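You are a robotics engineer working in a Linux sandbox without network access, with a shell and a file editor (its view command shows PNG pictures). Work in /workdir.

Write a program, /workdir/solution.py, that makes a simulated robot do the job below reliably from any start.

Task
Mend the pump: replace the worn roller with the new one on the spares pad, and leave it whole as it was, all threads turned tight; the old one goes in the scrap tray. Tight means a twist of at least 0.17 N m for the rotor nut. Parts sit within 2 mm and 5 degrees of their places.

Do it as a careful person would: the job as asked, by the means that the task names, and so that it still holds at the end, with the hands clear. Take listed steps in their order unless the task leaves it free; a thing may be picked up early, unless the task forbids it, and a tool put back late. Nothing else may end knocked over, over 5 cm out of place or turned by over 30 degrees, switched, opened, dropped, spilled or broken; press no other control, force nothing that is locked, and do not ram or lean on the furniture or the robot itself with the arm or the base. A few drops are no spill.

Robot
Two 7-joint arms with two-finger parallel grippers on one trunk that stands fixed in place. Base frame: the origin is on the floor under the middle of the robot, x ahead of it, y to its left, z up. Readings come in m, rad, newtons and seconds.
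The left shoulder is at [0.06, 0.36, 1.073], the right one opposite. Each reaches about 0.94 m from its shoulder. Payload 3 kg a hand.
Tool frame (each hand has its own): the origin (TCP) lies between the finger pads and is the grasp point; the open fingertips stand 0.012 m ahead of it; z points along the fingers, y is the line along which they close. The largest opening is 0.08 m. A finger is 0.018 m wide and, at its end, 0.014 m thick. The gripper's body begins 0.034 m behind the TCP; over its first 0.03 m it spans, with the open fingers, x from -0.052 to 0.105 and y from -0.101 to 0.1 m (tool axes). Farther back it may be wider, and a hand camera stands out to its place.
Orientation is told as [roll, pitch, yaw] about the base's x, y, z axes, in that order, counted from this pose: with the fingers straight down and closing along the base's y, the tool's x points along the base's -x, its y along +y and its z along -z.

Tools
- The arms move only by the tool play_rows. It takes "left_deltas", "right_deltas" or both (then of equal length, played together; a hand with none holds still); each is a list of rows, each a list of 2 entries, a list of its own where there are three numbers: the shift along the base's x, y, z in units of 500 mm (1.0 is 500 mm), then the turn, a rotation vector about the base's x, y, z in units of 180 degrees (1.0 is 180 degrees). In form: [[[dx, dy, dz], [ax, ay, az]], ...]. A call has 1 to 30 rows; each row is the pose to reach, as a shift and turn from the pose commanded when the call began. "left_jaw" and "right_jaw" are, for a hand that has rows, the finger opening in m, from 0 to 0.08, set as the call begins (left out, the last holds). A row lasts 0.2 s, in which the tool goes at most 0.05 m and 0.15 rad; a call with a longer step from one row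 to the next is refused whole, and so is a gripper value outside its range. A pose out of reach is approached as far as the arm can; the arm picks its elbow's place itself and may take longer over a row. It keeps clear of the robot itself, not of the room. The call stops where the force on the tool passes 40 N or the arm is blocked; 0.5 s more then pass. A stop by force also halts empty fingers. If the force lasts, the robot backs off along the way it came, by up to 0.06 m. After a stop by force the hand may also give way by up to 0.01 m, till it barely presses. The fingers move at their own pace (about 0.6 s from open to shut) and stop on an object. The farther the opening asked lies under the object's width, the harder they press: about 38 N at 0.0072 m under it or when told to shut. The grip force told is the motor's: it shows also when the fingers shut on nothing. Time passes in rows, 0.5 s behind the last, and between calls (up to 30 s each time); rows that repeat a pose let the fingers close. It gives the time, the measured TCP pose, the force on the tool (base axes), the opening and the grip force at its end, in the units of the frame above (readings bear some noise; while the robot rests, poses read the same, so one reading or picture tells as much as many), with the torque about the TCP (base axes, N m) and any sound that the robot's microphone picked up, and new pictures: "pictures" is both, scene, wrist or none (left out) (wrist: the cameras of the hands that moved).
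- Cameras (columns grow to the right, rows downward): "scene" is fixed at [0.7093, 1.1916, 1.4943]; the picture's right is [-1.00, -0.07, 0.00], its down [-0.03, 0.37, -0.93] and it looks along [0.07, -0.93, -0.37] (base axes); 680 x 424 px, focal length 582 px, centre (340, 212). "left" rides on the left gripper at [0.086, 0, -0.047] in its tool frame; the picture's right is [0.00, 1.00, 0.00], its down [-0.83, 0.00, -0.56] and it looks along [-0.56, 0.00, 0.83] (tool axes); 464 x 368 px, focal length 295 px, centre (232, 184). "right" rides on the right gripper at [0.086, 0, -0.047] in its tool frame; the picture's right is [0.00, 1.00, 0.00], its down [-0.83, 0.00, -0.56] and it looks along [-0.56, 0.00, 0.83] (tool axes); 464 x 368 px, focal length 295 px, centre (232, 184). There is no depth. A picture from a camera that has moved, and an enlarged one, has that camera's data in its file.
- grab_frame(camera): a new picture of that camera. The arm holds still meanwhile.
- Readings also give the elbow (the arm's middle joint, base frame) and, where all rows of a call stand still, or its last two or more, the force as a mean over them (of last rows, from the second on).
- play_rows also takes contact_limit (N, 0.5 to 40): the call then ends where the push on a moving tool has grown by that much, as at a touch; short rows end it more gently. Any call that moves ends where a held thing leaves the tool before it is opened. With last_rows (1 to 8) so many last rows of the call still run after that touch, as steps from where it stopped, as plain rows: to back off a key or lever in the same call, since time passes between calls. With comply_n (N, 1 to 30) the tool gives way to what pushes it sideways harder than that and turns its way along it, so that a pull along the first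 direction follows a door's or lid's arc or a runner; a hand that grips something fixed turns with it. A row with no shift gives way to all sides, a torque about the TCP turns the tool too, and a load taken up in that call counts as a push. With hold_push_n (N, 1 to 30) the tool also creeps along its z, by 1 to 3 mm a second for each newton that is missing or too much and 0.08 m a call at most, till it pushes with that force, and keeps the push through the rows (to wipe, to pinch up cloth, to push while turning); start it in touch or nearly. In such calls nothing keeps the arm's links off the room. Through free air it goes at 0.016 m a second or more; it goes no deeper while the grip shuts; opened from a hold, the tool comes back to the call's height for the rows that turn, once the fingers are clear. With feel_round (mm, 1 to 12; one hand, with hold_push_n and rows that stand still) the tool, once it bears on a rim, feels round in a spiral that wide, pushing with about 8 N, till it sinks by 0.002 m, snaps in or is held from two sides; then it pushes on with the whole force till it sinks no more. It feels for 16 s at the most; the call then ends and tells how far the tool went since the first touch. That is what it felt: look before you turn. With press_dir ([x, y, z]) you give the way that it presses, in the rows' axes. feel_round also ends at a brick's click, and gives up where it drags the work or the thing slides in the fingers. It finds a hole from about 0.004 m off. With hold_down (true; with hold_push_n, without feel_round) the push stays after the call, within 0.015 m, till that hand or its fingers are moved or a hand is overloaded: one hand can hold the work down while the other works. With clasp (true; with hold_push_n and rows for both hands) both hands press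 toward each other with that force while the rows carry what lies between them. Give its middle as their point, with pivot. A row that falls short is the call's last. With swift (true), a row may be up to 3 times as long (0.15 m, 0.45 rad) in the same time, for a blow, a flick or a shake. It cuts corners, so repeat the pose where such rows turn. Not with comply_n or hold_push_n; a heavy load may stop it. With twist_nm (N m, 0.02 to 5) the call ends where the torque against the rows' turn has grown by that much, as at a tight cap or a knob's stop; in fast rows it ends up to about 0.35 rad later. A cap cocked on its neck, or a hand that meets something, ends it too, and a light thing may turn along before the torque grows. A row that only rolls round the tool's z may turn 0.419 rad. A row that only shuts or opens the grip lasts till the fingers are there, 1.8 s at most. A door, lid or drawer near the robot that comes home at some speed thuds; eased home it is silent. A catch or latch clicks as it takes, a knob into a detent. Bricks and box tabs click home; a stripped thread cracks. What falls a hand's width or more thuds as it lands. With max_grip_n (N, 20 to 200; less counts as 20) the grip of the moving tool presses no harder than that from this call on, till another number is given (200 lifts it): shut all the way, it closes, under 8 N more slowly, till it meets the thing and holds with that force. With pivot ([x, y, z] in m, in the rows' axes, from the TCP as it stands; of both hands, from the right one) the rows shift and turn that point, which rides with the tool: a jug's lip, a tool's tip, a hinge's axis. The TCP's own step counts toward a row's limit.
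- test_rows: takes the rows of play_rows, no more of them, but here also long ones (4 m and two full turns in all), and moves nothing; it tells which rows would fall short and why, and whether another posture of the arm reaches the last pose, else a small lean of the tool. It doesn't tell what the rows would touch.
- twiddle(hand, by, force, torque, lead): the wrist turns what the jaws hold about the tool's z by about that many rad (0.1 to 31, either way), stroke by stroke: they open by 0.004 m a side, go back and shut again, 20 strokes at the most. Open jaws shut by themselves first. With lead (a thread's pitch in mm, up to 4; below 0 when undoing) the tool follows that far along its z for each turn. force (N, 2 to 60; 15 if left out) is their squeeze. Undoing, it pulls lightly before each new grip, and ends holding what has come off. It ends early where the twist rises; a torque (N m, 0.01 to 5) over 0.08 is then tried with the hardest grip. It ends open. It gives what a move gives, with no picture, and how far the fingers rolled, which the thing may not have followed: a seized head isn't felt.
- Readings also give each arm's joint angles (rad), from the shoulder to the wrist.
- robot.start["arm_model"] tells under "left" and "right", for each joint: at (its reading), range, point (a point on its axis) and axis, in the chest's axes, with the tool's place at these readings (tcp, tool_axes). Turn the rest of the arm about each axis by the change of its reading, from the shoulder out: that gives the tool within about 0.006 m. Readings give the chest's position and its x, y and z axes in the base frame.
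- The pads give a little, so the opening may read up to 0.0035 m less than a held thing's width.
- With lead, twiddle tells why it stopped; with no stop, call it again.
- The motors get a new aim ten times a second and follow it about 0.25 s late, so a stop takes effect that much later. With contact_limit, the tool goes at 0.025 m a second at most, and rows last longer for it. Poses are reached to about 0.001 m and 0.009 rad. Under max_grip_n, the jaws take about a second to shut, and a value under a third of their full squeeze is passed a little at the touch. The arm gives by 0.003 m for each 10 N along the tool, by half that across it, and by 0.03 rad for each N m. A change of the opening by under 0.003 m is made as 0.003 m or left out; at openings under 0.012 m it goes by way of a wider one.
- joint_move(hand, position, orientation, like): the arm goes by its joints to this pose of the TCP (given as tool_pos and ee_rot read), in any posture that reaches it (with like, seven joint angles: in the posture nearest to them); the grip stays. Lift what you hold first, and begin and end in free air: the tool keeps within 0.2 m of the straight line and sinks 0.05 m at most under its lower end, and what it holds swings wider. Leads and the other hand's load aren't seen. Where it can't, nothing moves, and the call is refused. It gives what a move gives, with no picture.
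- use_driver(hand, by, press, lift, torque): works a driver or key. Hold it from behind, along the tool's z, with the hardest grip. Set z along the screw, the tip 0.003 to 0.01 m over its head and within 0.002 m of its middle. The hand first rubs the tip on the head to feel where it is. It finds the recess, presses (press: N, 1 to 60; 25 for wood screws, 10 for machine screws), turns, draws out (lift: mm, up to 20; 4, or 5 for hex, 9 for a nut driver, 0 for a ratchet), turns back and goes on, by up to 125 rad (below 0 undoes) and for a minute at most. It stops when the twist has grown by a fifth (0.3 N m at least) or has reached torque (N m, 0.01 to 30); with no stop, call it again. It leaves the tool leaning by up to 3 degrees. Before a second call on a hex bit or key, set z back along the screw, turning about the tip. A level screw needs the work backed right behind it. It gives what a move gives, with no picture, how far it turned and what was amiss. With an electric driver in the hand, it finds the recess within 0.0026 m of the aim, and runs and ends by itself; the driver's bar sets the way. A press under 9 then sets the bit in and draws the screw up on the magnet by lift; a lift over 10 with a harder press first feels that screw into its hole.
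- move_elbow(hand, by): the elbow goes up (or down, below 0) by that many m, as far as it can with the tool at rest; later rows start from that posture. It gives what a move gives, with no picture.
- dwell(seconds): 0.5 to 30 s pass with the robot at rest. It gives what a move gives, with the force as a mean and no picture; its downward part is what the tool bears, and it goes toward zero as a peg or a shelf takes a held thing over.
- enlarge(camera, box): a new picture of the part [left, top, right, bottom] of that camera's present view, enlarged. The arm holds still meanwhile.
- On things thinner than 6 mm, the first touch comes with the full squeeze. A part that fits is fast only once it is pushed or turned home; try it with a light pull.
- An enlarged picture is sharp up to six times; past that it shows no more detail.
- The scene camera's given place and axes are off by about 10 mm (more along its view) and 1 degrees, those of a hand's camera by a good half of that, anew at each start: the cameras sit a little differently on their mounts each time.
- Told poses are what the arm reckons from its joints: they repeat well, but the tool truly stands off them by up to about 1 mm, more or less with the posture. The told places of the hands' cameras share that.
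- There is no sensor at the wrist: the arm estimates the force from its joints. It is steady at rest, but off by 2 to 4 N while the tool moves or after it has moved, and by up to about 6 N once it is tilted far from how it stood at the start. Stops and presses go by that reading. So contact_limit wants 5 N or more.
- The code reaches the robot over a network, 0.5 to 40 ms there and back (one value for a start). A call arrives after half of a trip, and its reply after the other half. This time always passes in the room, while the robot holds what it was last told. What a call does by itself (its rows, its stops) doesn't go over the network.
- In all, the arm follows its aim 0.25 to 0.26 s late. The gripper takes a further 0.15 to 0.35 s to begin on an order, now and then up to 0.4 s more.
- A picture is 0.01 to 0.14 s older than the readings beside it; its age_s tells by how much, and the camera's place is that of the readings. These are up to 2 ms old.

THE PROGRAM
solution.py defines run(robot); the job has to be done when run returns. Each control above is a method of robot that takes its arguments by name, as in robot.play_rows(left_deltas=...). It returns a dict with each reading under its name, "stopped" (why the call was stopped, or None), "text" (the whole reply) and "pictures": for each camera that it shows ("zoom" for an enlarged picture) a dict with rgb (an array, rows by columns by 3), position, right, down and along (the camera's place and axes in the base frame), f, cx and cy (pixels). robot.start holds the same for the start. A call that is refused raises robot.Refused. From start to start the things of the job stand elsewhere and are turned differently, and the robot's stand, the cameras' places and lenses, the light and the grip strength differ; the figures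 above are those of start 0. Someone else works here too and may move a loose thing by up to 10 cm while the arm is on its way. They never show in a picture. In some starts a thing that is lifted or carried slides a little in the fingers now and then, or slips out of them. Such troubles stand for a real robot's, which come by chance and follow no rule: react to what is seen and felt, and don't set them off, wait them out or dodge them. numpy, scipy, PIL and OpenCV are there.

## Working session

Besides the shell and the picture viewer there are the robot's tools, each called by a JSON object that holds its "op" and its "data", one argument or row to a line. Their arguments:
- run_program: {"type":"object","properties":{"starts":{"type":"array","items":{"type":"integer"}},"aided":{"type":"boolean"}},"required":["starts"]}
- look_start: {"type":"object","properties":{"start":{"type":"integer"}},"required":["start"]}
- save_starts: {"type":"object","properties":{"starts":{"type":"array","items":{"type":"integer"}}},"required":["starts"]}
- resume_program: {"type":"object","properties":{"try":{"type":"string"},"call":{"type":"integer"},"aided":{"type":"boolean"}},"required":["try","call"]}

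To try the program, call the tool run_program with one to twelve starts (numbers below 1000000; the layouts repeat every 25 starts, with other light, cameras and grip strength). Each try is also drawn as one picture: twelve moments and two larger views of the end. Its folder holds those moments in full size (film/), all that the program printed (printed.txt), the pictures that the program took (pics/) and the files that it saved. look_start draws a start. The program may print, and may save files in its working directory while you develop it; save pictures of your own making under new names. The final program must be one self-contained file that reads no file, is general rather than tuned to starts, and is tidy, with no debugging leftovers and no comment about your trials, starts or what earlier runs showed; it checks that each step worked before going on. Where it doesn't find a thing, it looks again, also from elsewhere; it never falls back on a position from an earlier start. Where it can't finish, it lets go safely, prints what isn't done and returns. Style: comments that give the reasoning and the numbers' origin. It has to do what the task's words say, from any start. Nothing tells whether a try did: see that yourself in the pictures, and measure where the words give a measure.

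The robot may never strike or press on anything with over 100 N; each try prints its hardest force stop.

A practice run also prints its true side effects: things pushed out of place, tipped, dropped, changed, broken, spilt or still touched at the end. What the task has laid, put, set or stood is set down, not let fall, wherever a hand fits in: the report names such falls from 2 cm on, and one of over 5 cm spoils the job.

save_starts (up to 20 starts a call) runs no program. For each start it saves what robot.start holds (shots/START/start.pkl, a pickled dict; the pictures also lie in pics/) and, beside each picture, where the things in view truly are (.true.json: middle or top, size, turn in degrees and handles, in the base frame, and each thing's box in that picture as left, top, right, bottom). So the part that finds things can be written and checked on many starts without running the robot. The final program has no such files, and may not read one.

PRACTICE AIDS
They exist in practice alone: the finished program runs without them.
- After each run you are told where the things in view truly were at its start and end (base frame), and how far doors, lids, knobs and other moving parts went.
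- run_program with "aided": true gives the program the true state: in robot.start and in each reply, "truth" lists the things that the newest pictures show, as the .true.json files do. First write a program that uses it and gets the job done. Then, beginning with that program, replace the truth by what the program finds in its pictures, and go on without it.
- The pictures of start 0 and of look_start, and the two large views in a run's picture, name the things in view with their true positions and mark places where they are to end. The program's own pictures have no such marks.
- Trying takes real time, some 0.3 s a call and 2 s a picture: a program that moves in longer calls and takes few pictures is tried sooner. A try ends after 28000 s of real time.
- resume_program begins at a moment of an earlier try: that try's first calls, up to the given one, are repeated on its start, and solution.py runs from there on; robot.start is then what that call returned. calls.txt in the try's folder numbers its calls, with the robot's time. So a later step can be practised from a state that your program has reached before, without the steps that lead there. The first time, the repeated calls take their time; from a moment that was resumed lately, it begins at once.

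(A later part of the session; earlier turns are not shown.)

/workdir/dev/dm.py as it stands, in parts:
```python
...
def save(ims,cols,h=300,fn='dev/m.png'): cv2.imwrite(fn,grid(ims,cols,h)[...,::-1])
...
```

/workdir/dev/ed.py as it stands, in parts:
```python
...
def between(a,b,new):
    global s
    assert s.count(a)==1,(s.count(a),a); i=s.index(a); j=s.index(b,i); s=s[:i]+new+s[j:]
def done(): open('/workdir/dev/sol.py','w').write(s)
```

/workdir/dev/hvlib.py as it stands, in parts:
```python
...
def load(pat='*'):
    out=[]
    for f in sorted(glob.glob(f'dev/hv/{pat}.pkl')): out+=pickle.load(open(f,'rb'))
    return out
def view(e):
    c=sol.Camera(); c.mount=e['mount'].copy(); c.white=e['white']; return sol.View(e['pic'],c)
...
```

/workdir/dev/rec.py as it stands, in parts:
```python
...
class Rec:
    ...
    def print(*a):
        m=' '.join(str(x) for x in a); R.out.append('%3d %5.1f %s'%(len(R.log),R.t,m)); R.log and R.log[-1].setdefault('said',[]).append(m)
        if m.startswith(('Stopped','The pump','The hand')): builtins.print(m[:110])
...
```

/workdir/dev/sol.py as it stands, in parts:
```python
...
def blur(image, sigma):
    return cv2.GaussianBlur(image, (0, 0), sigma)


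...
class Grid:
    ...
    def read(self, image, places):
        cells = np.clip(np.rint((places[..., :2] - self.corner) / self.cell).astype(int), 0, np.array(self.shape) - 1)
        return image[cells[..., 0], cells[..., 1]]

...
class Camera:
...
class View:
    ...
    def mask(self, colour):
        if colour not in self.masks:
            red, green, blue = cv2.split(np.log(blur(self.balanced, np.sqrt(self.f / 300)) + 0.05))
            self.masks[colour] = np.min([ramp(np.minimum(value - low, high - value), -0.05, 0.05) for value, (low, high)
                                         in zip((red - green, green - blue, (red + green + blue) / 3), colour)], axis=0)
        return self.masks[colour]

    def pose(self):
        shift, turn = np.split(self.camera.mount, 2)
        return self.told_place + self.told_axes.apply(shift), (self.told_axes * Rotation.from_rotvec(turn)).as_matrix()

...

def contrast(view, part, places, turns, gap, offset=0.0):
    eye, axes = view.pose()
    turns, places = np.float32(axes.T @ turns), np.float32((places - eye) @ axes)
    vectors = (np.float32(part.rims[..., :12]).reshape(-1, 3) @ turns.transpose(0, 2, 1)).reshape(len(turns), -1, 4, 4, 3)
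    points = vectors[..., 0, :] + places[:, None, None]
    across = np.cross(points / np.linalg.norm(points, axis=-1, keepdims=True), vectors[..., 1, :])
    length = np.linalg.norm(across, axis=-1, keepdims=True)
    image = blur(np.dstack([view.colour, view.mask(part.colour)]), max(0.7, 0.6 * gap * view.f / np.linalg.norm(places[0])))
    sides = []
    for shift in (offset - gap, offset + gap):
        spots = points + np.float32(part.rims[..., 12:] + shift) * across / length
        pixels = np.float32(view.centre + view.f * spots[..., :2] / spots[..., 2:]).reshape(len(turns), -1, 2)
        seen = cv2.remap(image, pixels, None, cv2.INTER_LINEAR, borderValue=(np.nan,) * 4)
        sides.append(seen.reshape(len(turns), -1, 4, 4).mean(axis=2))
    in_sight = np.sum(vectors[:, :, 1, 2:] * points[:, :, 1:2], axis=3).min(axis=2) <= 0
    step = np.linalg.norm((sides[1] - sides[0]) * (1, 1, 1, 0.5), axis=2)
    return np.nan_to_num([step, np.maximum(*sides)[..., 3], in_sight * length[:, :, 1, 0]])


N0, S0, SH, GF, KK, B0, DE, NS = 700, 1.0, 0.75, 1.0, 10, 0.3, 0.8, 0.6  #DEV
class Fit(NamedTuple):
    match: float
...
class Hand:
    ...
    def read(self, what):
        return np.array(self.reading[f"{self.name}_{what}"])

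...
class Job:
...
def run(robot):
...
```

```bash
cd /workdir; sed -n 850,1300p dev/sol.py
```

```text
        if part not in (self.guard, self.rotor):
            guesses += [(Rotation.from_euler("ZY", (heading, 1.4)), 0.45) for heading in np.arange(4) * np.pi / 4]
        for attitude, tilt in guesses:
            start = part.place + part.attitude.apply(pivot) - attitude.apply(pivot)
            *_, place, attitude = fit(views, part, start, attitude, (0.016, 0.016, 0.016, tilt, tilt, spin))
            twins = [(place, attitude), (place + 2 * attitude.apply(pivot), attitude * FLIP)]
            twins = [fit(views, part, *pose, (0.004, 0.004, 0.004, tilt / 3, tilt / 3, spin / 4))
                     for pose in twins[:2 if part in (self.nut, self.plate) else 1]]
            *_, place, attitude = max(twins, key=lambda twin: twin.evidence)
            self.last_log.append("/".join(f"{100 * t.match:.0f}:{t.evidence:.0f}" for t in twins))  #DEV
            yield max(twin.match for twin in twins), tilt > 0, place, attitude

    def recognise(self, part, views):
        heights = self.heights(part)
        support = self.grid.swell(heights, part.radius + 0.004)
        best = MATCH + 0.05, None, None
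        self.last_log = []  #DEV
        for match, tilted, place, attitude in self.likely_poses(part, views):
            middle = place + attitude.apply(UP) * part.height / 2
            foot = middle[2] - part.half_height(attitude.apply(UP)) - self.bench
            sunk = (place + attitude.apply(part.rims[:, 0, :3]))[:, 2].min() < self.bench - 0.005
            match -= 0.06 * tilted + 0.3 * (sunk or foot > self.grid.read(support, middle) + 0.006)
            if match > best[0]:
                floor = self.grid.read(heights, middle)
                best = match, middle + UP * (floor - foot) * (not tilted and abs(floor - foot) < 0.004), attitude
            if best[0] > 0.72:
                break
        match, middle, attitude = best
        print(f"E {part.name}", *self.last_log, middle is not None and (np.round(middle, 4), np.round(attitude.apply(UP), 2)))  #DEV
        if middle is None:
            return False
        if part is self.new:
            if np.linalg.norm(self.rotor.middle + self.rotor.attitude.apply(PINS[1:]) - middle, axis=1).min() < 0.015:
                return False
        if part in (self.worn, self.new) and attitude.apply(UP) @ (2 * UP + self.hand.shoulder - middle) < 0:
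            attitude = attitude * FLIP
        part.put(middle, attitude)
        return True

    def candidates(self, part, views, earlier):
        grid = Grid(self.origin + (0.03, 0, 0), (0.5, 1.0), 0.0015)
        places = grid.places()
        spare = np.max([hand.spare_reach(np.insert(places, 2, self.bench + 0.1, axis=2).reshape(-1, 3)) for hand in self.hands], axis=0)
        allowed = self.grid.read(self.grid.room(self.table) < 0.04, places) & (spare.reshape(grid.shape) > -0.1)
        feet = self.bench + np.array([0, 0.015, 0.03, 0.05, 0.063, 0.08, 0.095, 0.11])
        scores = [likeness(views, grid, part, foot) for foot in feet]
        if part is self.new:
            for other in self.parts[:-1]:
                allowed &= distance(places, other.middle) > other.radius + 0.005
            allowed &= distance(places[:, :, None], self.rotor.place + self.rotor.attitude.apply(PINS[1:])).min(axis=2) > 0.012
        if earlier and part is self.new:
            feet = np.r_[feet, self.bench, self.bench + 0.05]
            scores += [2 * novelty(earlier, grid, foot + part.radius) for foot in feet[-2:]]
        floor = self.bench + self.grid.read(self.grid.swell(self.heights(part), part.radius), places)
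        scores = np.array([score * allowed * (foot < floor + 0.02) for score, foot in zip(scores, feet)])
        found = []
        while len(found) < 5 and scores.max() > 0.2:
            found.append(np.r_[grid.peak(scores.max(axis=0)), feet[scores.max(axis=(1, 2)).argmax()]])
            print(f"C {part.name} {np.round(found[-1], 3)} {scores.max():.2f}")  #DEV
            scores[:, distance(places, found[-1]) < 0.025] = 0
        return found

    def search(self, part):
        self.lost, last = part, part.place
        views = [self.look_from(self.at(last - (0.05, 0, 0), 0.3), yaw) for yaw in (-1, 0, 1)]
        earlier, tried = {}, []
        for hand in (None, *sorted(self.hands, key=lambda hand: hand.side * (self.origin[1] - last[1]))):
            if hand:
                earlier.update(zip(self.look_round(hand), self.first_views[hand]))
            for place in self.candidates(part, views + list(earlier), earlier) + [self.seat_of(part)] * (part.rims is ROLLER_RIMS):
                if all(np.linalg.norm(place - other) > 0.012 for other in tried):
                    tried.append(place)
                    part.place, part.attitude = place, about_z(part.yaw)
                    self.choose_hand(place)
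                    if self.examine(part):
                        self.lost = None
                        return
        part.place = last
        raise Stuck(f"the {part.name} is not to be found")

    def measure_pump(self, true_up=True):
        hand = self.hand
        top = next((part for part in (self.guard, self.nut, self.plate) if part in self.fitted), self.rotor)
        yaw, places = wrap(self.rotor.yaw, THIRD), []
        for turn in [np.pi] * (true_up and not hand.trued) + [0]:
            self.travel(self.view_point(top), about_z(yaw + turn), jaw=0.08)
            if not self.measure(top, 0.014):
                if not self.examine(top):
                    self.search(top)
                self.place_pump(top.place, (top if top.keyed else self.rotor).yaw)
                raise Mishap("the pump is not quite where it was")
            places.append(top.place)
        if len(places) == 2:
            error = (hand.whole_attitude * hand.attitude.inv()).apply(places[0] - places[1]) / 2
            print("true", np.round(error * 1000, 2))  #DEV
            hand.camera.mount[:3] += hand.whole_view.told_axes.inv().apply(error)
            hand.trued = True
        self.place_pump(np.mean(places, axis=0), (top if top.keyed else self.rotor).yaw)
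        self.pump_hand = hand

    # ------------------------------------------------------------ handling parts

    def gauge(self, part, doubt=0.012, force=10):
        hand, top = self.hand, part.place + UP * (part.height + FINGERTIP)
        self.travel(top + UP * doubt, hand.aim, jaw=0.012)
        if hand.feel_to(top - UP * doubt):
            hand.press(force)
        level = hand.tcp[2] - FINGERTIP
        print(f"G {part.name} {level:.4f} {hand.reading.get('heard')}")  #DEV
        hand.move(top + UP * doubt)
        return level

    def close_on(self, part, opening=0.0):
        hand = self.hand
        hand.set_jaws(opening)
        if not (part.width - 0.004 < hand.read("finger_gap") < part.width + 0.003 and hand.read("finger_force") > 5):
            print("gap", hand.read("finger_gap"), hand.read("finger_force"))  #DEV
            self.release(part)
            raise Mishap(f"the fingers missed the {part.name}")

    def release(self, part):
        self.hand.holding = None
        self.hand.set_jaws(part.width + JAW_MARGIN)

    def pick(self, part):
        if part not in self.fitted:
            if self.hand.spare_reach(part.place + UP * part.grip_height) < -0.02:
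                self.choose_hand(part.place)
            if part is self.lost or not self.examine(part):
                self.search(part)
        hand = self.hand
        if part is self.nut and distance(part.place, self.rotor.place) < 0.004:
            return self.unscrew()
        if part in self.fitted:
            point, attitude = part.place + UP * part.grip_height, about_z(wrap(self.rotor.yaw, np.pi))
        else:
            point, attitude = self.plan_grip(part)
        back, offset = attitude.apply(UP), point - part.place
        self.travel(point + back * STAND_OFF, attitude, jaw=part.width + JAW_MARGIN)
        if not self.measure(part, 0.005):
            raise Mishap(f"the {part.name} is no longer where it was")
        point = part.place + offset
        hand.settle(point + back * (FINGERTIP + 0.011))
        if hand.feel_to(point, force=10) and np.linalg.norm(hand.tcp - point) > 0.003:
            raise Mishap(f"the fingers met something at the {part.name}")
        self.close_on(part)
        self.take(part, point)

    def take(self, part, point):
        hand = self.hand
        hand.holding = part
        self.grip = Grip(hand.aim.inv().apply(part.middle - point), hand.aim.inv() * part.attitude)
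        if part is self.stray:
            self.stray = None
        if part in self.fitted:
            self.fitted.remove(part)
            hand.move(self.at(hand.tcp, part.entry + 0.004 + part.grip_height))
        self.rise()

    def set_down(self, part, spot, attitude):
        hand, resting = self.hand, attitude * self.grip.attitude
        middle = spot + UP * part.half_height(resting.apply(UP))
        point = middle - attitude.apply(self.grip.middle)
        self.travel(point + UP * 0.018, attitude)
        hand.feel_to(point - UP * 0.008)
        if hand.tcp[2] > point[2] + 0.013:
            raise Mishap(f"the {part.name} did not come to rest where it should")
        if resting.apply(UP)[2] > 0.9:
            middle, resting = spot + UP * part.height / 2, about_z(lean_and_yaw(resting)[1])
        part.put(middle, resting)
        part.spot = None
        self.release(part)
        self.rise()

    def hand_over(self, part):
        giver, taker = sorted(self.hands, key=lambda hand: hand is not self.hand)
        meeting, facing = self.at((self.rotor.place[0] - 0.15, 0), 0.32), Rotation.from_euler("x", -giver.side * np.pi / 2)
        giver.move(np.r_[giver.tcp[:2], meeting[2]])
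        giver.move(meeting, facing)
        giver.settle(meeting)
        middle, attitude = meeting + facing.apply(self.grip.middle), facing * self.grip.attitude
        axis = attitude.apply(UP)
        point = middle + axis * (part.grip_height - part.height / 2)
        crosswise = Rotation.from_euler("ZYZ", (np.arctan2(axis[1], axis[0]), np.pi / 2, np.pi))
        taker.move(point + axis * 0.07, crosswise, jaw=part.diameter + JAW_MARGIN)
        taker.settle(point + axis * 0.025)
        taker.feel_to(point, force=10)
        self.hand, giver.holding = taker, None
        part.put(middle, attitude)
        self.take(part, point)
        try:
            taker.set_jaws(0)
        finally:
            giver.set_jaws(0.08)
            giver.move(meeting - axis * 0.06)
            self.withdraw(giver)

    def park(self, part):
        if part.face_down:
            self.hand_over(part)
        self.set_down(part, *self.plan_parking(part, self.grip))

    def twist_in_hand(self, part):
        hand, attitude = self.hand, self.hand.attitude * self.grip.attitude
        place = hand.tcp - UP * part.grip_height
        match, _, _, fitted = fit([hand.look_at(place, 0.05)], part, place, attitude, (0.004, 0.004, 0.007, 0, 0, 0.2))
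        print(f"H {np.degrees(lean_and_yaw(attitude.inv() * fitted)[1]):.1f} {np.round((_ - place) * 1000, 1)} q{match:.2f}")  #DEV
        return wrap(lean_and_yaw(fitted if match >= MATCH else attitude)[1] - hand.yaw)

    def lower_onto_pump(self, part, attitude):
        hand, seated = self.hand, self.seat_of(part) + UP * (part.height / 2 - self.grip.middle[2])
        above = seated + UP * (part.entry + self.bench - self.seat_of(part)[2] + 0.01)
        self.travel(above, attitude)
        if part.keyed:
            attitude = about_z(hand.yaw + wrap(self.rotor.yaw - self.twist_in_hand(part) - hand.yaw, THIRD))
        hand.settle(above, attitude)
        for _ in range(3):
            if not hand.feel_to(seated - UP * 0.006):
                raise Mishap(f"the {part.name} met nothing at its seat")
            touched = hand.tcp[2]
            if part is not self.nut or touched > seated[2] + 0.003:
                hand.press(12)
            print(f"L {part.name} {(touched - seated[2]) * 1000:.1f} {(hand.tcp[2] - seated[2]) * 1000:.1f}")  #DEV
            if hand.tcp[2] < seated[2] + 0.002 or hand.tcp[2] > touched - 0.001:
                break
        if hand.tcp[2] > seated[2] + 0.01:
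            raise Mishap(f"the {part.name} stopped {(hand.tcp[2] - seated[2]) * 1000:.0f} mm short of its seat")

    def let_go_on_pump(self, part):
        self.release(part)
        self.fitted.append(part)
        self.place_pump(self.rotor.place, self.rotor.yaw)

    def check_seated(self, part):
        hand = self.hand
        proud = self.gauge(part, force=30 if part is self.guard else 10) - self.bench - part.seat - part.height
        if part is self.guard:
            fault = abs(proud) > (0.0018 if "snap" in hand.heard else 0.0005)
        else:
            fault = abs(proud) > 0.0018
        if part is self.new and not fault:
            self.measure_pump()
            fault = not self.measure(part, 0.004) or distance(part.place, self.seat_of(part)) > 0.003
        if fault:
            self.fitted.remove(part)
            self.stray, part.place = part, part.place + UP * proud
            raise Mishap(f"the {part.name} is not home on its seat")

    # ------------------------------------------------------------ the nut's thread

    def comes_free(self):
        start = self.hand.tcp[2]
        self.hand.shift(0.003, 2)
        free = self.hand.tcp[2] - start > 0.0015
        print(f"pull {(self.hand.tcp[2] - start) * 1000:.1f} {self.hand.read('wrist_force')[2]}")  #DEV
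        self.hand.shift(-0.003, 2)
        return free

    def grip_nut(self, roll, opening=0.0):
        hand, nut = self.hand, self.nut
        nut.place, nut.attitude = self.seat_of(nut), about_z(0)
        point = nut.place + UP * nut.grip_height
        if np.linalg.norm(hand.tcp - point) > 0.008:
            self.travel(point + UP * (FINGERTIP + 0.008), about_z(0), jaw=nut.width + JAW_MARGIN)
            hand.move(point, contact_limit=10)
        hand.roll(roll - hand.wrist_roll, 0)
        hand.settle(point)
        self.close_on(nut, opening)
        return point

    def unscrew(self):
        low, high = self.hand.roll_range + (0.2, -0.2)
        for _ in range(2 * THREAD_TURNS + 3):
            point = self.grip_nut(low)
            turns = min((high - low) / (2 * np.pi), self.engaged)
            self.hand.roll(high - low, turns * PITCH)
            self.engaged -= turns
            if self.engaged <= 0 and self.comes_free():
                return self.take(self.nut, point)
            self.release(self.nut)
        raise Stuck("the rotor nut does not come off")

    def start_thread(self):
        hand, nut = self.hand, self.nut
        low, high = hand.roll_range + (0.2, -0.2)
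        self.engaged = 0
        self.travel(self.at(self.rotor.place, 0.16), about_z(0))
        self.lower_onto_pump(nut, about_z(hand.yaw + high - hand.wrist_roll))
        hand.shift(-0.001)
        turns = (high - low) / (2 * np.pi)
        hand.roll(low - high, -turns * PITCH)
        if self.comes_free():
            raise Mishap("the rotor nut did not take the thread")
        self.engaged = turns
        self.let_go_on_pump(nut)

    def tighten(self):
        hand, nut = self.hand, self.nut
        low, high = hand.roll_range + (0.2, -0.2)
        while self.engaged < THREAD_TURNS - 0.6:
            turns = min((high - low) / (2 * np.pi), THREAD_TURNS - 0.5 - self.engaged)
            self.grip_nut(high, nut.width - 0.004)
            hand.roll(-2 * np.pi * turns, -turns * PITCH)
            self.release(nut)
            self.engaged += turns
        resisted = False
        for _ in range(24):
            self.grip_nut((low + high) / 2 + 0.7)
            before = hand.wrist_roll
            stopped = hand.roll(-1.45, 0, step=0.05, twist_nm=0.25)
            turned = before - hand.wrist_roll
            print(f"T {turned:.2f} {stopped[:60]} f{hand.read('finger_force')} {hand.read('torque')[2]}")  #DEV
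            self.release(nut)
            self.engaged = min(self.engaged + turned / (2 * np.pi), THREAD_TURNS)
            if resisted and stopped and turned < 0.25:
                return
            resisted = bool(stopped)
        raise Mishap("the rotor nut does not come tight")

    # ------------------------------------------------------------ the steps

    def take_off(self, part):
        if part in self.fitted:
            self.choose_hand(self.rotor.place, self.pump_hands())
            self.measure_pump()
            self.pick(part)
            self.park(part)

    def spot_worn_roller(self):
        view, grid = self.look_from(self.at(self.rotor.place - (0.03, 0, 0), 0.2)), Grid(self.rotor.place, (0.16, 0.16), 0.001)
        wear = grid.read(likeness([view], grid, self.worn, self.worn.place[2]), self.rotor.place + self.rotor.attitude.apply(PINS))
        print("W", np.round(wear, 2))  #DEV
        self.place_pump(self.rotor.place, self.rotor.yaw + THIRD * wear.argmax())

    def scrap_worn(self):
        worn = self.worn
        self.find_tray()
        if worn in self.fitted:
            self.choose_hand(self.tray_middle(), self.pump_hands())
            self.measure_pump()
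            self.spot_worn_roller()
        self.pick(worn)
        self.set_down(worn, *self.plan_rest(worn, self.grip, self.tray_middle()[None], np.zeros(1)))
        self.find_tray()
        if not (self.examine(worn) and self.grid.read(self.grid.room(~self.tray), worn.middle) > 0.008):
            raise Mishap("the worn roller is not in the scrap tray")

    def put_on(self, part):
        if part not in self.fitted:
            self.choose_hand(part.place, self.pump_hands())
            self.measure_pump()
            self.pick(part)
            if not (self.grip.straight and self.hand is self.pump_hand):
                raise Mishap(f"the {part.name} has to be set down and taken squarely")
            self.hand.heard = ""
            if part is self.nut:
                self.start_thread()
            else:
                yaw = wrap(self.rotor.yaw, np.pi)
                if not part.tumbles:
                    period, yaw = THIRD if part.keyed else np.pi, self.rotor.yaw - lean_and_yaw(self.grip.attitude)[1]
                    yaw = wrap(yaw) if abs(wrap(yaw)) < 1.3 else wrap(yaw, period)
                self.lower_onto_pump(part, about_z(yaw))
                self.let_go_on_pump(part)
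        if part is self.nut:
            self.tighten()
        self.check_seated(part)

    def drag_clear(self, part):
        room = self.grid.room((self.heights(part) > part.middle[2] - self.bench) | ~self.table)
        way = max(0.04 * towards(YAWS), key=lambda way: self.grid.read(room, part.middle + np.outer((0.2, 0.5, 1), way)).sum())
        yaws, pitches = pairings(YAWS, np.radians(np.arange(-40, 41, 10)))
        attitudes = Rotation.from_euler("ZY", np.c_[yaws, pitches])
        points = np.r_[part.middle[:2], part.top] + FINGERTIP * attitudes.apply(UP)
        best = self.best_pose(part, points, attitudes, abs(pitches) + 0.02 * abs(yaws), width=0.002)
        self.travel(points[best] + UP * 0.015, attitudes[best], jaw=0.012)
        self.hand.feel_to(points[best] - UP * 0.015)
        self.hand.go(self.hand.tcp + way, None, 0.004, contact_limit=12)
        self.rise()
        part.place = part.place + way * 0.7

    def recover(self, mishap):
        hand = self.hand
        if isinstance(mishap, Slipped):
            self.stray = self.lost = part = hand.holding
            self.release(part)
            part.place, part.attitude = self.at(hand.tcp, 0), about_z(0 if part.face_down else part.yaw)
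        self.rise()
        if isinstance(mishap, Crowded) and not hand.holding:
            self.drag_clear(mishap.part)
        if self.stray and not self.hand.holding:
            self.pick(self.stray)
        if self.hand.holding:
            self.park(self.hand.holding)

    def attempt(self, step, *arguments):
        mishap = None
        for _ in range(8):
            try:
                if mishap:
                    self.recover(mishap)
                return step(*arguments)
            except Mishap as error:
                print(f"Trying again: {error}.")
                mishap = error
        raise Stuck(str(mishap))

    def stand_clear(self):
        hand = self.hand or self.hands[0]
        try:
            if hand.holding:
                hand.go(self.at(hand.tcp, 0), None, 0.005, contact_limit=7)
                self.release(hand.holding)
            self.withdraw(hand)
        except (Mishap, self.robot.Refused) as reason:
            hand.holding = None
            print(f"The hand could not be drawn back: {reason}.")

    def steps(self):
        return [("find the pump and the things round it", self.survey),
                ("take the guard off", self.take_off, self.guard),
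                ("undo the rotor nut", self.take_off, self.nut),
                ("take the rotor plate off", self.take_off, self.plate),
                ("put the worn roller in the scrap tray", self.scrap_worn),
                ("fit the new roller", self.put_on, self.new),
                ("refit the rotor plate", self.put_on, self.plate),
                ("refit and tighten the rotor nut", self.put_on, self.nut),
                ("refit the guard", self.put_on, self.guard)]


def run(robot):
    job = Job(robot)
    robot.job = job  #DEV
    steps = job.steps()
    try:
        while steps:
            robot.tag = steps[0][0]  #DEV
            job.attempt(*steps[0][1:])
            steps.pop(0)
        print("The pump is mended.")
    except (Stuck, robot.Refused) as reason:
        print(f"Stopped: {reason}. Not done: {'; '.join(step[0] for step in steps)}.")
    job.stand_clear()
```

```bash
cd /workdir; cat dev/rec.py dev/mk.sh dev/lg.sh dev/ed.py; ls runs/025_start155; tail -20 runs/025_start155/printed.txt; tail -12 runs/025_start155/calls.txt
```

```text
import pickle, builtins, traceback
SAB=None
class Rec:
    def __init__(s,robot):
        s.r=robot; s.start=robot.start; s.Refused=robot.Refused; s.log=[]; s.tag=''; s.out=[]; s.t=0; s.done=set(); s.z0=None; s.up=False
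        s.rng=np.random.default_rng(int(np.asarray(robot.start['pictures']['left']['rgb']).sum())+(SAB or {}).get('seed',0))
    def sabotage(s,k):
        h=s.job.hand; p=h and h.holding
        if not p: s.z0=None; s.up=False; return
        if s.z0 is None: s.z0=h.tcp[2]
        key=h.name+'_deltas'; rows=k.get(key)
        if rows is None or s.tag in s.done or not any(n in p.name for n in SAB['parts']) or 'hold_push_n' in k or k.get('contact_limit',99)<12: return
        for i,(sh,_) in enumerate(rows):
            s.up=s.up or h.tcp[2]+sh[2]*0.5>s.z0+0.03
            if s.up and s.rng.random()<SAB['p']:
                s.done.add(s.tag); kk=dict(k); kk[key]=rows[:i+1]; s.r.play_rows(**kk)
                R=lambda r:Rotation.from_rotvec(np.array(r)*np.pi)
                rest=[[list(np.subtract(a,rows[i][0])),list((R(b)*R(rows[i][1]).inv()).as_rotvec()/np.pi)] for a,b in rows[i+1:i+4]] or [[[0,0,0],[0,0,0]]]*3
                r=dict(s.r.play_rows(**{key:rest,h.name+'_jaw':p.width+0.012})); r['stopped']='left the tool'
                print('DROP',p.name,np.round(np.array(r[h.name+'_tool_pos'])-s.job.at(s.job.rotor.place,p.grip_height),3)); return r
    def __getattr__(s,n):
        f=getattr(s.r,n)
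        def call(**k):
            r=(SAB and n=='play_rows' and s.sabotage(k)) or f(**k)
            h=s.job.hand
            s.log.append(dict(call=n,tag=s.tag,args=k,rep=r,mount=h and h.camera.mount.copy(),white=h and h.camera.white)); s.t=r.get('t',s.t); return r
        return call
TN={'new roller':'roller','guard':'pump guard'}
_rec=Job.recognise
def _recognise(s,part,views):
    R=s.robot; g=(part.place.copy(),part.attitude); floor=s.grid.read(s.heights(part),part.middle); ok=_rec(s,part,views)
    T=[t for t in R.log[-1]['rep'].get('truth') or [] if t['name']==TN.get(part.name,part.name) and 'centre' in t]
    if part is s.new: T=[t for t in T if min(distance(t['centre'],p) for p in s.rotor.place+s.rotor.attitude.apply(PINS[1:]))>0.004]
    R.log[-1]['exam']=dict(name=part.name,guess=g,floor=floor,bench=s.bench,truth=T,ok=ok)
    if T: print('   true',T[0]['centre'],'tilt',T[0]['tilt'],'yaw',T[0]['yaw'],'ok' if ok else 'REJECTED')
    return ok
Job.recognise=_recognise
_run=run
def run(robot):
    global print
    R=Rec(robot)
    def print(*a):
        m=' '.join(str(x) for x in a); R.out.append('%3d %5.1f %s'%(len(R.log),R.t,m)); R.log and R.log[-1].setdefault('said',[]).append(m)
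        if m.startswith(('Stopped','The pump','The hand')): builtins.print(m[:110])
    try: _run(R)
    except Exception: R.out.append(traceback.format_exc()); builtins.print(traceback.format_exc()[-300:])
    finally:
        pickle.dump(dict(start=R.start,log=R.log),open('data.pkl','wb')); open('log.txt','w').write('\n'.join(R.out)+'\n')
#!/bin/bash
cd /workdir
if [ "$1" = final ]; then grep -v '#DEV' dev/sol.py > solution.py; else cat dev/sol.py dev/rec.py | sed "s/^SAB=None/SAB=${1:-None}/" > solution.py; fi
python3 -c "import solution"
#!/bin/bash
# compact log from the last drop/slip on: dev/lg.sh RUN [from-call] [lines]
f=runs/$1/log.txt; a=${2:-$(grep -E "DROP|slipped" $f | tail -1 | awk '{print $1-1}')}; echo "== $1"
awk -v a=${a:-0} '$1>=a' $f | awk '$3=="C"{if($1==c)next; c=$1} {print}' | sed -E 's/ +/ /g; s/array\(//g; s/^ ?([0-9]+) [0-9.]+/\1/; s/Trying again/!!/; s/0\.([0-9]{2}) /.\1 /g' | cut -c1-135 | head -${3:-16}
s=open('/workdir/dev/sol.py').read()
def rep(a,b,n=1):
    global s
    assert s.count(a)==n,(s.count(a),a); s=s.replace(a,b)
def between(a,b,new):
    global s
    assert s.count(a)==1,(s.count(a),a); i=s.index(a); j=s.index(b,i); s=s[:i]+new+s[j:]
def done(): open('/workdir/dev/sol.py','w').write(s)
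calls.txt
film
film.png
pics
printed.txt
solution.py
199 331.8 s play_rows
200 331.8 s enlarge
201 338.5 s play_rows
202 342.8 s play_rows
203 342.8 s enlarge
204 344.6 s play_rows
205 346.5 s play_rows
206 346.5 s enlarge
207 349.4 s play_rows
208 349.5 s enlarge
209 353.1 s play_rows
210 353.2 s enlarge
```

```bash
cd /workdir; cat runs/025_start155/printed.txt | head -30; ls runs/025_start155/pics | tail -30; dev/lg.sh 025_start159 0 200 | tail -50
```

```text
192_zoom.json
192_zoom.png
194_zoom.json
194_zoom.png
196_zoom.json
196_zoom.png
199_zoom.json
199_zoom.png
201_zoom.json
201_zoom.png
204_zoom.json
204_zoom.png
227_zoom.json
227_zoom.png
228_zoom.json
228_zoom.png
231_zoom.json
231_zoom.png
233_zoom.json
233_zoom.png
235_zoom.json
235_zoom.png
239_zoom.json
239_zoom.png
242_zoom.json
242_zoom.png
244_zoom.json
244_zoom.png
246_zoom.json
246_zoom.png
178 P new roller [0.675 0.175 0.895] [90. 40. 0.] cost .14 0.14
186 M rotor [0.7028 .07 0.933 ] d[ 0.3 -0.1] yaw 0.009 q0.89
190 E new roller 72:19 44:13 38:10 42:10 48:12 58:14 ([0.6755, 0.1698, 0.884 ]), [0., 0., 1.]))
190 true [0.676, 0.17, 0.884] tilt 0 yaw 26.0 ok
190 P new roller [0.676 0.172 0.9 ] [-90. -10. -0.] cost .92 0.92
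193 M new roller [0.6753 0.1698 .87 ] d[-0.3 0.1] yaw 2.443 q0.86
198 !!: the new roller has to be set down and taken squarely.
198 P new roller [0.675 0.173 0.9 ] [-90. -10. -0.] cost .14 0.14
201 !!: the new roller slipped out of the fingers.
209 C new roller [0.676 0.168 .87 ] 0.50
213 E new roller 83:25 ([0.6772, 0.1693, 0.884 ]), [0., 0., 1.]))
213 true [0.677, 0.169, 0.884] tilt 0 yaw 24.0 ok
213 P new roller [0.677 0.171 0.897] [-90. -15. -0.] cost .87 0.97
216 M new roller [0.6773 0.1693 .87 ] d[ 0.1 -0. ] yaw 2.443 q0.84
222 P new roller [0.675 0.173 0.897] [-90. -15. -0.] cost .14 0.14
229 M rotor [0.7028 0.0698 0.933 ] d[-0. -0.2] yaw 0.013 q0.87
233 E new roller 75:21 ([0.6746, 0.1705, 0.884 ]), [0., 0., 1.]))
233 true [0.675, 0.17, 0.884] tilt 0 yaw 24.0 ok
233 P new roller [0.675 0.172 0.9 ] [-90. -10. -0.] cost .92 0.92
236 M new roller [0.6747 0.1698 .87 ] d[ 0.1 -0.6] yaw 2.443 q0.87
242 !!: the new roller has to be set down and taken squarely.
242 P new roller [0.675 0.173 0.9 ] [-90. -10. -0.] cost .14 0.14
249 M rotor [0.7028 0.0699 0.933 ] d[-0.1 0.2] yaw 0.005 q0.94
253 E new roller 84:21 ([0.6751, 0.1719, 0.884 ]), [0., 0., 1.]))
253 true [0.675, 0.172, 0.884] tilt 0 yaw 24.0 ok
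253 P new roller [0.675 0.174 0.897] [-90. -15. -0.] cost .87 0.87
256 M new roller [0.6755 0.1713 .87 ] d[ 0.4 -0.6] yaw 2.443 q0.68
262 !!: the new roller has to be set down and taken squarely.
262 P new roller [0.675 0.173 0.897] [-90. -15. -0.] cost .14 0.14
269 M rotor [0.7027 .07 0.933 ] d[-0.1 0. ] yaw 0.005 q0.92
273 E new roller 86:22 ([0.6766, 0.1709, 0.884 ]), [0., 0., 1.]))
273 true [0.677, 0.171, 0.884] tilt 0 yaw 23.0 ok
273 P new roller [0.677 0.173 0.897] [-90. -15. -0.] cost .87 0.87
276 M new roller [0.6768 0.1708 .87 ] d[ 0.1 -0.1] yaw 2.443 q0.72
282 !!: the new roller has to be set down and taken squarely.
282 P new roller [0.675 0.173 0.897] [-90. -15. -0.] cost .14 0.14
289 M rotor [0.7027 .07 0.933 ] d[-0. 0.] yaw 0.012 q0.90
293 E new roller 84:20 ([0.6752, 0.1718, 0.884 ]), [0., 0., 1.]))
293 true [0.675, 0.172, 0.884] tilt 0 yaw 24.0 ok
293 P new roller [0.675 0.174 0.897] [-90. -15. -0.] cost .87 0.87
296 M new roller [0.6751 0.1714 .87 ] d[-0.1 -0.5] yaw 2.443 q0.68
300 !!: the new roller has to be set down and taken squarely.
300 P new roller [0.675 0.173 0.897] [-90. -15. -0.] cost .14 0.14
307 M rotor [0.7026 .07 0.933 ] d[-0. -0.] yaw 0.010 q0.94
311 E new roller 87:21 ([0.6754, 0.1706, 0.884 ]), [0., 0., 1.]))
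311 true [0.675, 0.171, 0.884] tilt 0 yaw 24.0 ok
311 P new roller [0.675 0.172 0.9 ] [-90. -10. -0.] cost .92 0.92
314 M new roller [0.6753 0.1757 .87 ] d[-0.2 5.1] yaw 2.443 q0.32
314 !!: the new roller is no longer where it was.
314 Stopped: the new roller is no longer where it was. Not done: fit the new roller; refit the rotor plate; refit and tighten the rotor
```

View /workdir/runs/025_start155/film.png

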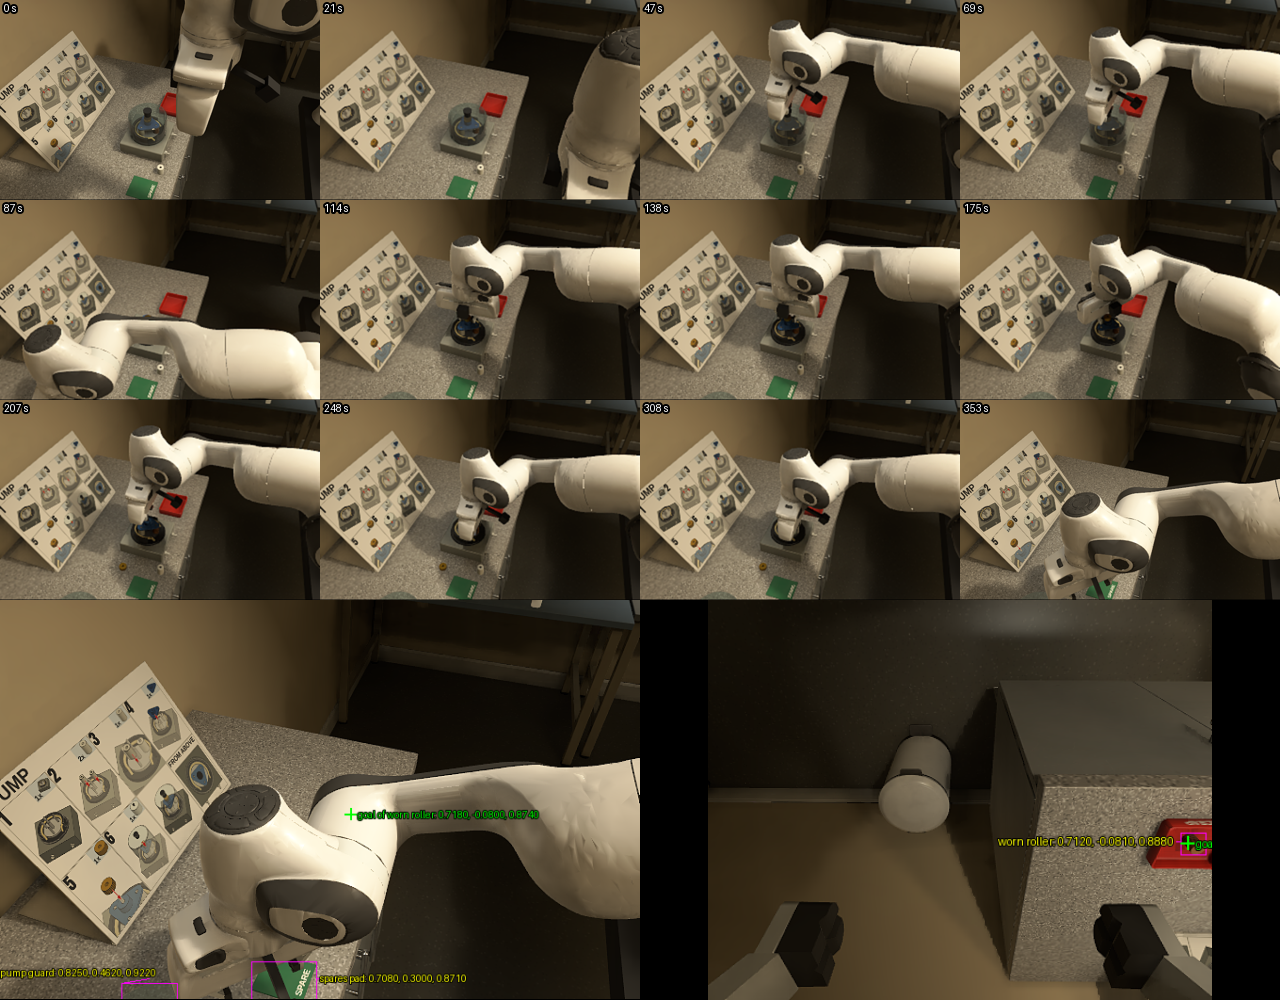

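```bash
cd /workdir; dmesg 2>/dev/null | tail -8; dev/lg.sh 025_start159 140 14; cat /tmp/b.txt; free -m; cat /tmp/bash_jobs.*/*/stdout 2>/dev/null | grep -i killed | head
```

```text
== 025_start159
140 M rotor [0.7029 0.0699 0.933 ] d[ 0.6 -0.1] yaw 0.001 q0.94
142 W [ .58 -.01 -0.01]
145 M worn roller [0.6748 .07 0.933 ] d[-0.1 0.1] yaw 0.001 q0.80
150 P worn roller [ 0.662 -0.126 0.901] [0. 0. 0.] cost .00 0.10
163 E worn roller 94:27 ([ 0.6622, -0.1264, 0.888 ]), [0., 0., 1.]))
163 true [0.663, -0.126, 0.888] tilt 0 yaw -90.0 ok
165 M rotor [0.7025 0.0701 0.933 ] d[-0.3 0.1] yaw 0.006 q0.94
169 E new roller 91:22 ([0.7145, 0.3465, 0.884 ]), [0., 0., 1.]))
169 true [0.715, 0.347, 0.884] tilt 0 yaw -115.0 ok
169 P new roller [0.717 0.343 0.895] [-50. 40. 0.] cost 1.30 1.30
172 M new roller [0.7147 0.3466 .87 ] d[0.2 0.1] yaw 0.000 q0.87
178 !!: the new roller has to be set down and taken squarely.
178 P new roller [0.675 0.175 0.895] [90. 40. 0.] cost .14 0.14
186 M rotor [0.7028 .07 0.933 ] d[ 0.3 -0.1] yaw 0.009 q0.89
               total        used        free      shared  buff/cache   available
Mem:            3984         525        3024          13         662        3459
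Swap:              0           0           0
```

```bash
cd /workdir; cat > /tmp/fz.py <<'E'
import cv2,numpy as np,faulthandler; faulthandler.enable()
print(cv2.__version__,np.__version__,cv2.getNumThreads())
r=np.random.default_rng(0)
im=r.random((368,464,4)).astype('f4')
for i in range(300):
    p=(r.normal(200,300,(700,200,2))).astype('f4')
    m=r.random(p.shape)<0.05
    p[m]=r.choice([np.nan,np.inf,-np.inf,1e12,-1e12,2**31,2**15,-2**15,463,367,463.5,367.9999,-1],m.sum())
    cv2.remap(im,p,None,cv2.INTER_LINEAR,borderValue=(np.nan,)*4)
print('ok')
E
python3 /tmp/fz.py; cat runs/025_start155/pics/246_zoom.json | head -c 600; python3 - <<'E'
import sys; sys.path.insert(0,'/workdir/dev')
import cv2,dm
ims=[cv2.imread('/workdir/runs/025_start155/pics/%d_zoom.png'%n)[...,::-1] for n in (239,242,244,246)]
dm.save(ims,4,220)
E
```

```text
4.12.0 2.3.5 2
ok
{"position": [0.6396, 0.4482, 1.0681], "right": [0.7125, 0.7017, 0.0043], "down": [0.5771, -0.5894, 0.5653], "along": [0.3991, -0.4003, -0.8249], "f": 561.8, "cx": 221.5, "cy": 291.7, "age_s": 0.017}
```

View /workdir/dev/m.png

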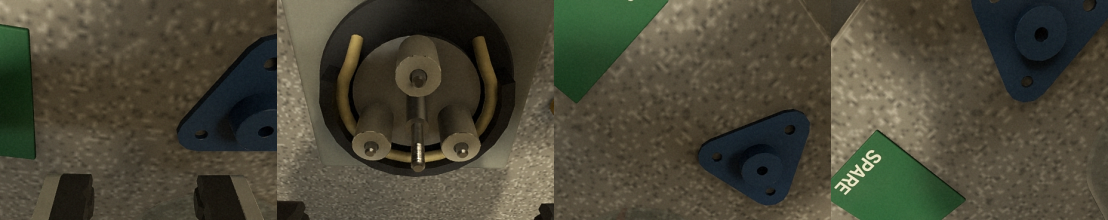

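```bash
cd /workdir; for j in /tmp/bash_jobs.*/*; do if [ ! -f $j/rc ]; then echo $j $(cat $j/pid); fi; done | head; ps -eo pid,pgid,ppid,etime,cmd | grep -E "t_b|bash" | grep -v grep; cat dev/t_b.py dev/t_b0.py
```

```text
/tmp/bash_jobs.1000/8b7cbbb64a50 16273
   46     0     2    04:59:19 [kworker/R-blkcg_punt_bio]
  445   445   444    04:59:14 bash /dev/fd/3
 6087  6083     1       16:59 sh -c python3 dev/t_b.py sol_b plate,roller > /tmp/a.txt; python3 dev/t_b.py sol_b plate,roller DE=0.8 NS=0.5 > /tmp/b.txt; python3 dev/t_b.py sol_a plate,roller > /tmp/c.txt
16272   445   445       00:00 bash /dev/fd/3
16273 16273 16272       00:00 bash /dev/fd/3
"""benchmark recognise: python3 dev/t_b.py MODULE parts [k=v]"""
import sys,pickle,os,time,importlib,numpy as np; sys.path.insert(0,'dev')
sol=importlib.import_module(sys.argv[1]); sol.print=lambda *a:None
for a in sys.argv[3:]: k,v=a.split('='); setattr(sol,k,eval(v))
C=pickle.load(open('dev/hv/bench.pk','rb')); rng=np.random.default_rng(0); t0=time.time(); bad=[]; n=0; Q=[]; N=[]
HARD=os.environ.get('HARD')
for c in ([c for c in C['cases'] if c['truth'] and 20<c['truth']['tilt']<170 and c['name']!='guard']*2 if HARD else C['cases']):
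    if not any(x in c['name'] for x in sys.argv[2].split(',')): continue
    class R: start=C['start']
    J=sol.Job(R); J.hand=J.hands[0]; J.bench=c['bench']; J.grid=sol.Grid((0,0),(0.01,0.01),0.005)
    p=[x for x in J.parts if x.name==c['name']][0]; V=[]
    for pic,m,w in c['views']: cam=sol.Camera(); cam.mount=m; cam.white=w; V.append(sol.View(pic,cam))
    T=c['truth']; J.heights=lambda _,planned=0:np.full((2,2),0.12 if not T or T['foot_top_z'][0]>0.88 else T['foot_top_z'][0]-0.87,np.float32)
    if T: p.put(T['centre']+rng.uniform(-1,1,3)*(0.007,0.007,0.01),sol.about_z(rng.uniform(-3,3)))
    else: p.place,p.attitude=c['guess']
    ok=J.recognise(p,V); q=max(int(x.split(':')[0]) for l in J.last_log for x in l.split('/'))
    if not T: N.append(q); ok and bad.append(('null',c['id'],c['name'][-6:],q)); continue
    n+=1; tilt=np.degrees(np.arccos(np.clip(p.axis[2],-1,1))); tt=T['tilt']
    if 'roller' in p.name: tilt,tt=min(tilt,180-tilt),min(tt,180-tt)
    err=np.abs(p.middle-T['centre']).max()
    if ok and err<(0.01 if p.keyed else 0.008 if 'guard' in p.name else 0.003) and abs(tilt-tt)<11: Q.append(q)
    else: bad.append((c['id'],ok and (round(err*1000),round(tilt)),q))
print(*sys.argv[1:],'good %d/%d'%(len(Q),n),'q',np.percentile(Q,[0,10,50]),'null',sorted(N)[-4:],'%.0fs'%(time.time()-t0)); print('  ',*bad)
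import sys; sys.path.insert(0,'dev')
from t_ex import *
cases=[]; seen={}
for r,i,e,V,st in exams(['02[1-9]_*','03*']):
    if e['name']=='rotor' or len(V)<2: continue
    g=e['guess'][0]; Ts=[t for t in e['truth']]
    T=min(Ts,key=lambda t:np.linalg.norm(t['centre']-g)) if Ts else None
    px=T and np.array([v.project(np.array(T['centre'])) for v in V]); inside=T and ((px>(110,90))&(px<(354,278))).all()
    if not inside:
        if T and np.linalg.norm(T['centre']-g)<0.09 or e['name']=='new roller' and g[2]>0.9: continue
        T=None
    key=(r[-3:],e['name'],T and (tuple(np.round(T['centre'],2)),T['tilt']//10)); seen[key]=seen.get(key,0)+1
    if seen[key]>(2 if T and T['tilt']%180>10 else 1): continue
    cases.append(dict(id='%s:%d'%(r[1:],i),name=e['name'],truth=T,guess=e['guess'],bench=e['bench'],views=[(dict(rgb=v.rgb,f=v.f,cx=v.centre[0]+.5,cy=v.centre[1]+.5,position=v.told_place,**dict(zip(('right','down','along'),v.told_axes.as_matrix().T))),v.camera.mount,v.camera.white) for v in V]))
pickle.dump(dict(start=st,cases=cases),open('dev/hv/bench.pk','wb'))
from collections import Counter; print(Counter((c['name'],c['truth'] and min(c['truth']['tilt']//45,3)) for c in cases))
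```

```bash
cd /workdir; kill -- -6083; cp dev/sol.py dev/sol_b.py; python3 - <<'E'
exec(open('/workdir/dev/ed.py').read())
between("def contrast(view","N0, S0,",'''def contrast(view, part, places, turns, gap, offset=0.0):
    eye, axes = view.pose()
    turns, places = np.float32(axes.T @ turns).swapaxes(0, 1), np.float32((places - eye) @ axes).T[..., None, None]
    rims = np.float32(part.rims.T)
    points, along = np.tensordot(turns, rims[0:3], 1) + places, np.tensordot(turns, rims[3:6], 1)
    facing = [np.sum(np.tensordot(turns, normal[:, 1], 1) * points[:, :, 1], axis=0) <= 0 for normal in (rims[6:9], rims[9:12])]
    across = np.array([points[i - 2] * along[i - 1] - points[i - 1] * along[i - 2] for i in range(3)])
    length = np.sqrt(np.sum(across ** 2, axis=0)) + 1e-9
    image = blur(np.dstack([view.colour, view.mask(part.colour)]), max(0.7, 0.6 * gap * view.f / np.linalg.norm(places[:, 0])))
    sides = []
    for shift in (offset - gap, offset + gap):
        x, y, z = (points + across * ((rims[12] + float(shift)) / length)).reshape(3, len(length), -1)
        pixels = (float(centre) + value * (view.f / z) for centre, value in zip(view.centre, (x, y)))
        seen = cv2.remap(image, *pixels, cv2.INTER_LINEAR, borderValue=(np.nan,) * 4)
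        sides.append(seen.reshape(*length.shape, 4).mean(axis=1))
    step = np.sqrt((sides[1] - sides[0]) ** 2 @ np.float32((1, 1, 1, 0.25)))
    shown = (facing[0] | facing[1]) * length[:, 1] / np.linalg.norm(points[:, :, 1], axis=0)
    return np.nan_to_num([step, np.maximum(sides[0][..., 3], sides[1][..., 3]), shown])


''')
done()
E
cat > /tmp/t.py <<'E'
import sys,pickle,time,numpy as np; sys.path.insert(0,'/workdir/dev')
import sol,sol_b
C=pickle.load(open('/workdir/dev/hv/bench.pk','rb'))
c=[c for c in C['cases'] if 'plate' in c['name'] and c['truth']][0]
from scipy.spatial.transform import Rotation as Ro
out=[]
for m in (sol_b,sol):
    class R: start=C['start']
    J=m.Job(R); pic,mo,w=c['views'][0]; cam=m.Camera(); cam.mount=mo; cam.white=w; v=m.View(pic,cam)
    r=np.random.default_rng(0)
    for N,gap in ((4200,0.004),(600,0.004),(600,0.0005)):
        P=c['truth']['centre']+r.uniform(-.01,.01,(N,3)); T=Ro.from_rotvec(r.normal(0,.3,(N,3))).as_matrix()
        t=time.time(); o=m.contrast(v,J.plate,P,T,gap); print(m.__name__,N,gap,o.shape,o.dtype,time.time()-t)
    out.append(o)
print(np.abs(out[0]-out[1]).max(axis=(1,2)),np.abs(out[0]-out[1]).mean(axis=(1,2)))
import cProfile; cProfile.run('for _ in range(10): sol.contrast(v,J.plate,P,T,0.002)',sort='tottime')
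E
python3 /tmp/t.py | head -26
```

```text
sol_b 4200 0.004 (3, 4200, 120) float64 0.4104325771331787
sol_b 600 0.004 (3, 600, 120) float64 0.05493736267089844
sol_b 600 0.0005 (3, 600, 120) float64 0.04603910446166992
sol 4200 0.004 (3, 4200, 120) float32 0.09798622131347656
sol 600 0.004 (3, 600, 120) float32 0.01843881607055664
sol 600 0.0005 (3, 600, 120) float32 0.009612083435058594
[5.36899491e-03 2.40813196e-03 2.38418579e-07] [9.62598508e-07 1.15225362e-07 2.50728594e-08]
         2413 function calls in 0.139 seconds

   Ordered by: internal time

   ncalls  tottime  percall  cumtime  percall filename:lineno(function)
       20    0.056    0.003    0.056    0.003 {remap}
       10    0.032    0.003    0.032    0.003 {GaussianBlur}
       10    0.020    0.002    0.138    0.014 sol.py:377(contrast)
       10    0.008    0.001    0.008    0.001 _shape_base_impl.py:676(dstack)
       60    0.005    0.000    0.005    0.000 {method 'reduce' of 'numpy.ufunc' objects}
       40    0.003    0.000    0.004    0.000 numeric.py:1002(tensordot)
       60    0.003    0.000    0.003    0.000 sol.py:389(<genexpr>)
       20    0.003    0.000    0.006    0.000 _methods.py:117(_mean)
       10    0.002    0.000    0.004    0.000 _type_check_impl.py:373(nan_to_num)
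       30    0.001    0.000    0.001    0.000 {built-in method numpy.array}
       20    0.001    0.000    0.002    0.000 _linalg.py:2623(norm)
       10    0.001    0.000    0.001    0.000 sol.py:256(pose)
       10    0.001    0.000    0.001    0.000 _ufunclike_impl.py:70(isposinf)
      160    0.000    0.000    0.000    0.000 {method 'reshape' of 'numpy.ndarray' objects}
```

```bash
cd /workdir; export HARD=1 OMP_NUM_THREADS=1 OPENBLAS_NUM_THREADS=1; (python3 dev/t_b.py sol plate,roller,nut; python3 dev/t_b.py sol plate,roller,nut DE=0 NS=1 ) > /tmp/a.txt & (python3 dev/t_b.py sol plate,roller,nut DE=0.8 NS=0.3; python3 dev/t_b.py sol plate,roller,nut N0=1500 ) > /tmp/b.txt; wait; cat /tmp/a.txt /tmp/b.txt
```

```text
sol plate,roller,nut good 18/22 q [60.  66.3 70.5] null [] 122s
   ('23_125:212', False, 53) ('24_129:273', False, 44) ('23_125:212', False, 53) ('24_129:273', False, 45)
sol plate,roller,nut DE=0 NS=1 good 18/22 q [60.  65.6 70. ] null [] 130s
   ('23_125:212', False, 53) ('24_129:273', False, 56) ('23_125:212', False, 54) ('24_129:273', False, 44)
sol plate,roller,nut DE=0.8 NS=0.3 good 18/22 q [60.  66.3 71.5] null [] 120s
   ('23_125:212', False, 52) ('24_129:273', False, 45) ('23_125:212', False, 54) ('24_129:273', False, 43)
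sol plate,roller,nut N0=1500 good 18/22 q [60.  66.3 70. ] null [] 183s
   ('23_125:212', False, 54) ('24_129:273', False, 45) ('23_125:212', False, 53) ('24_129:273', False, 47)
```

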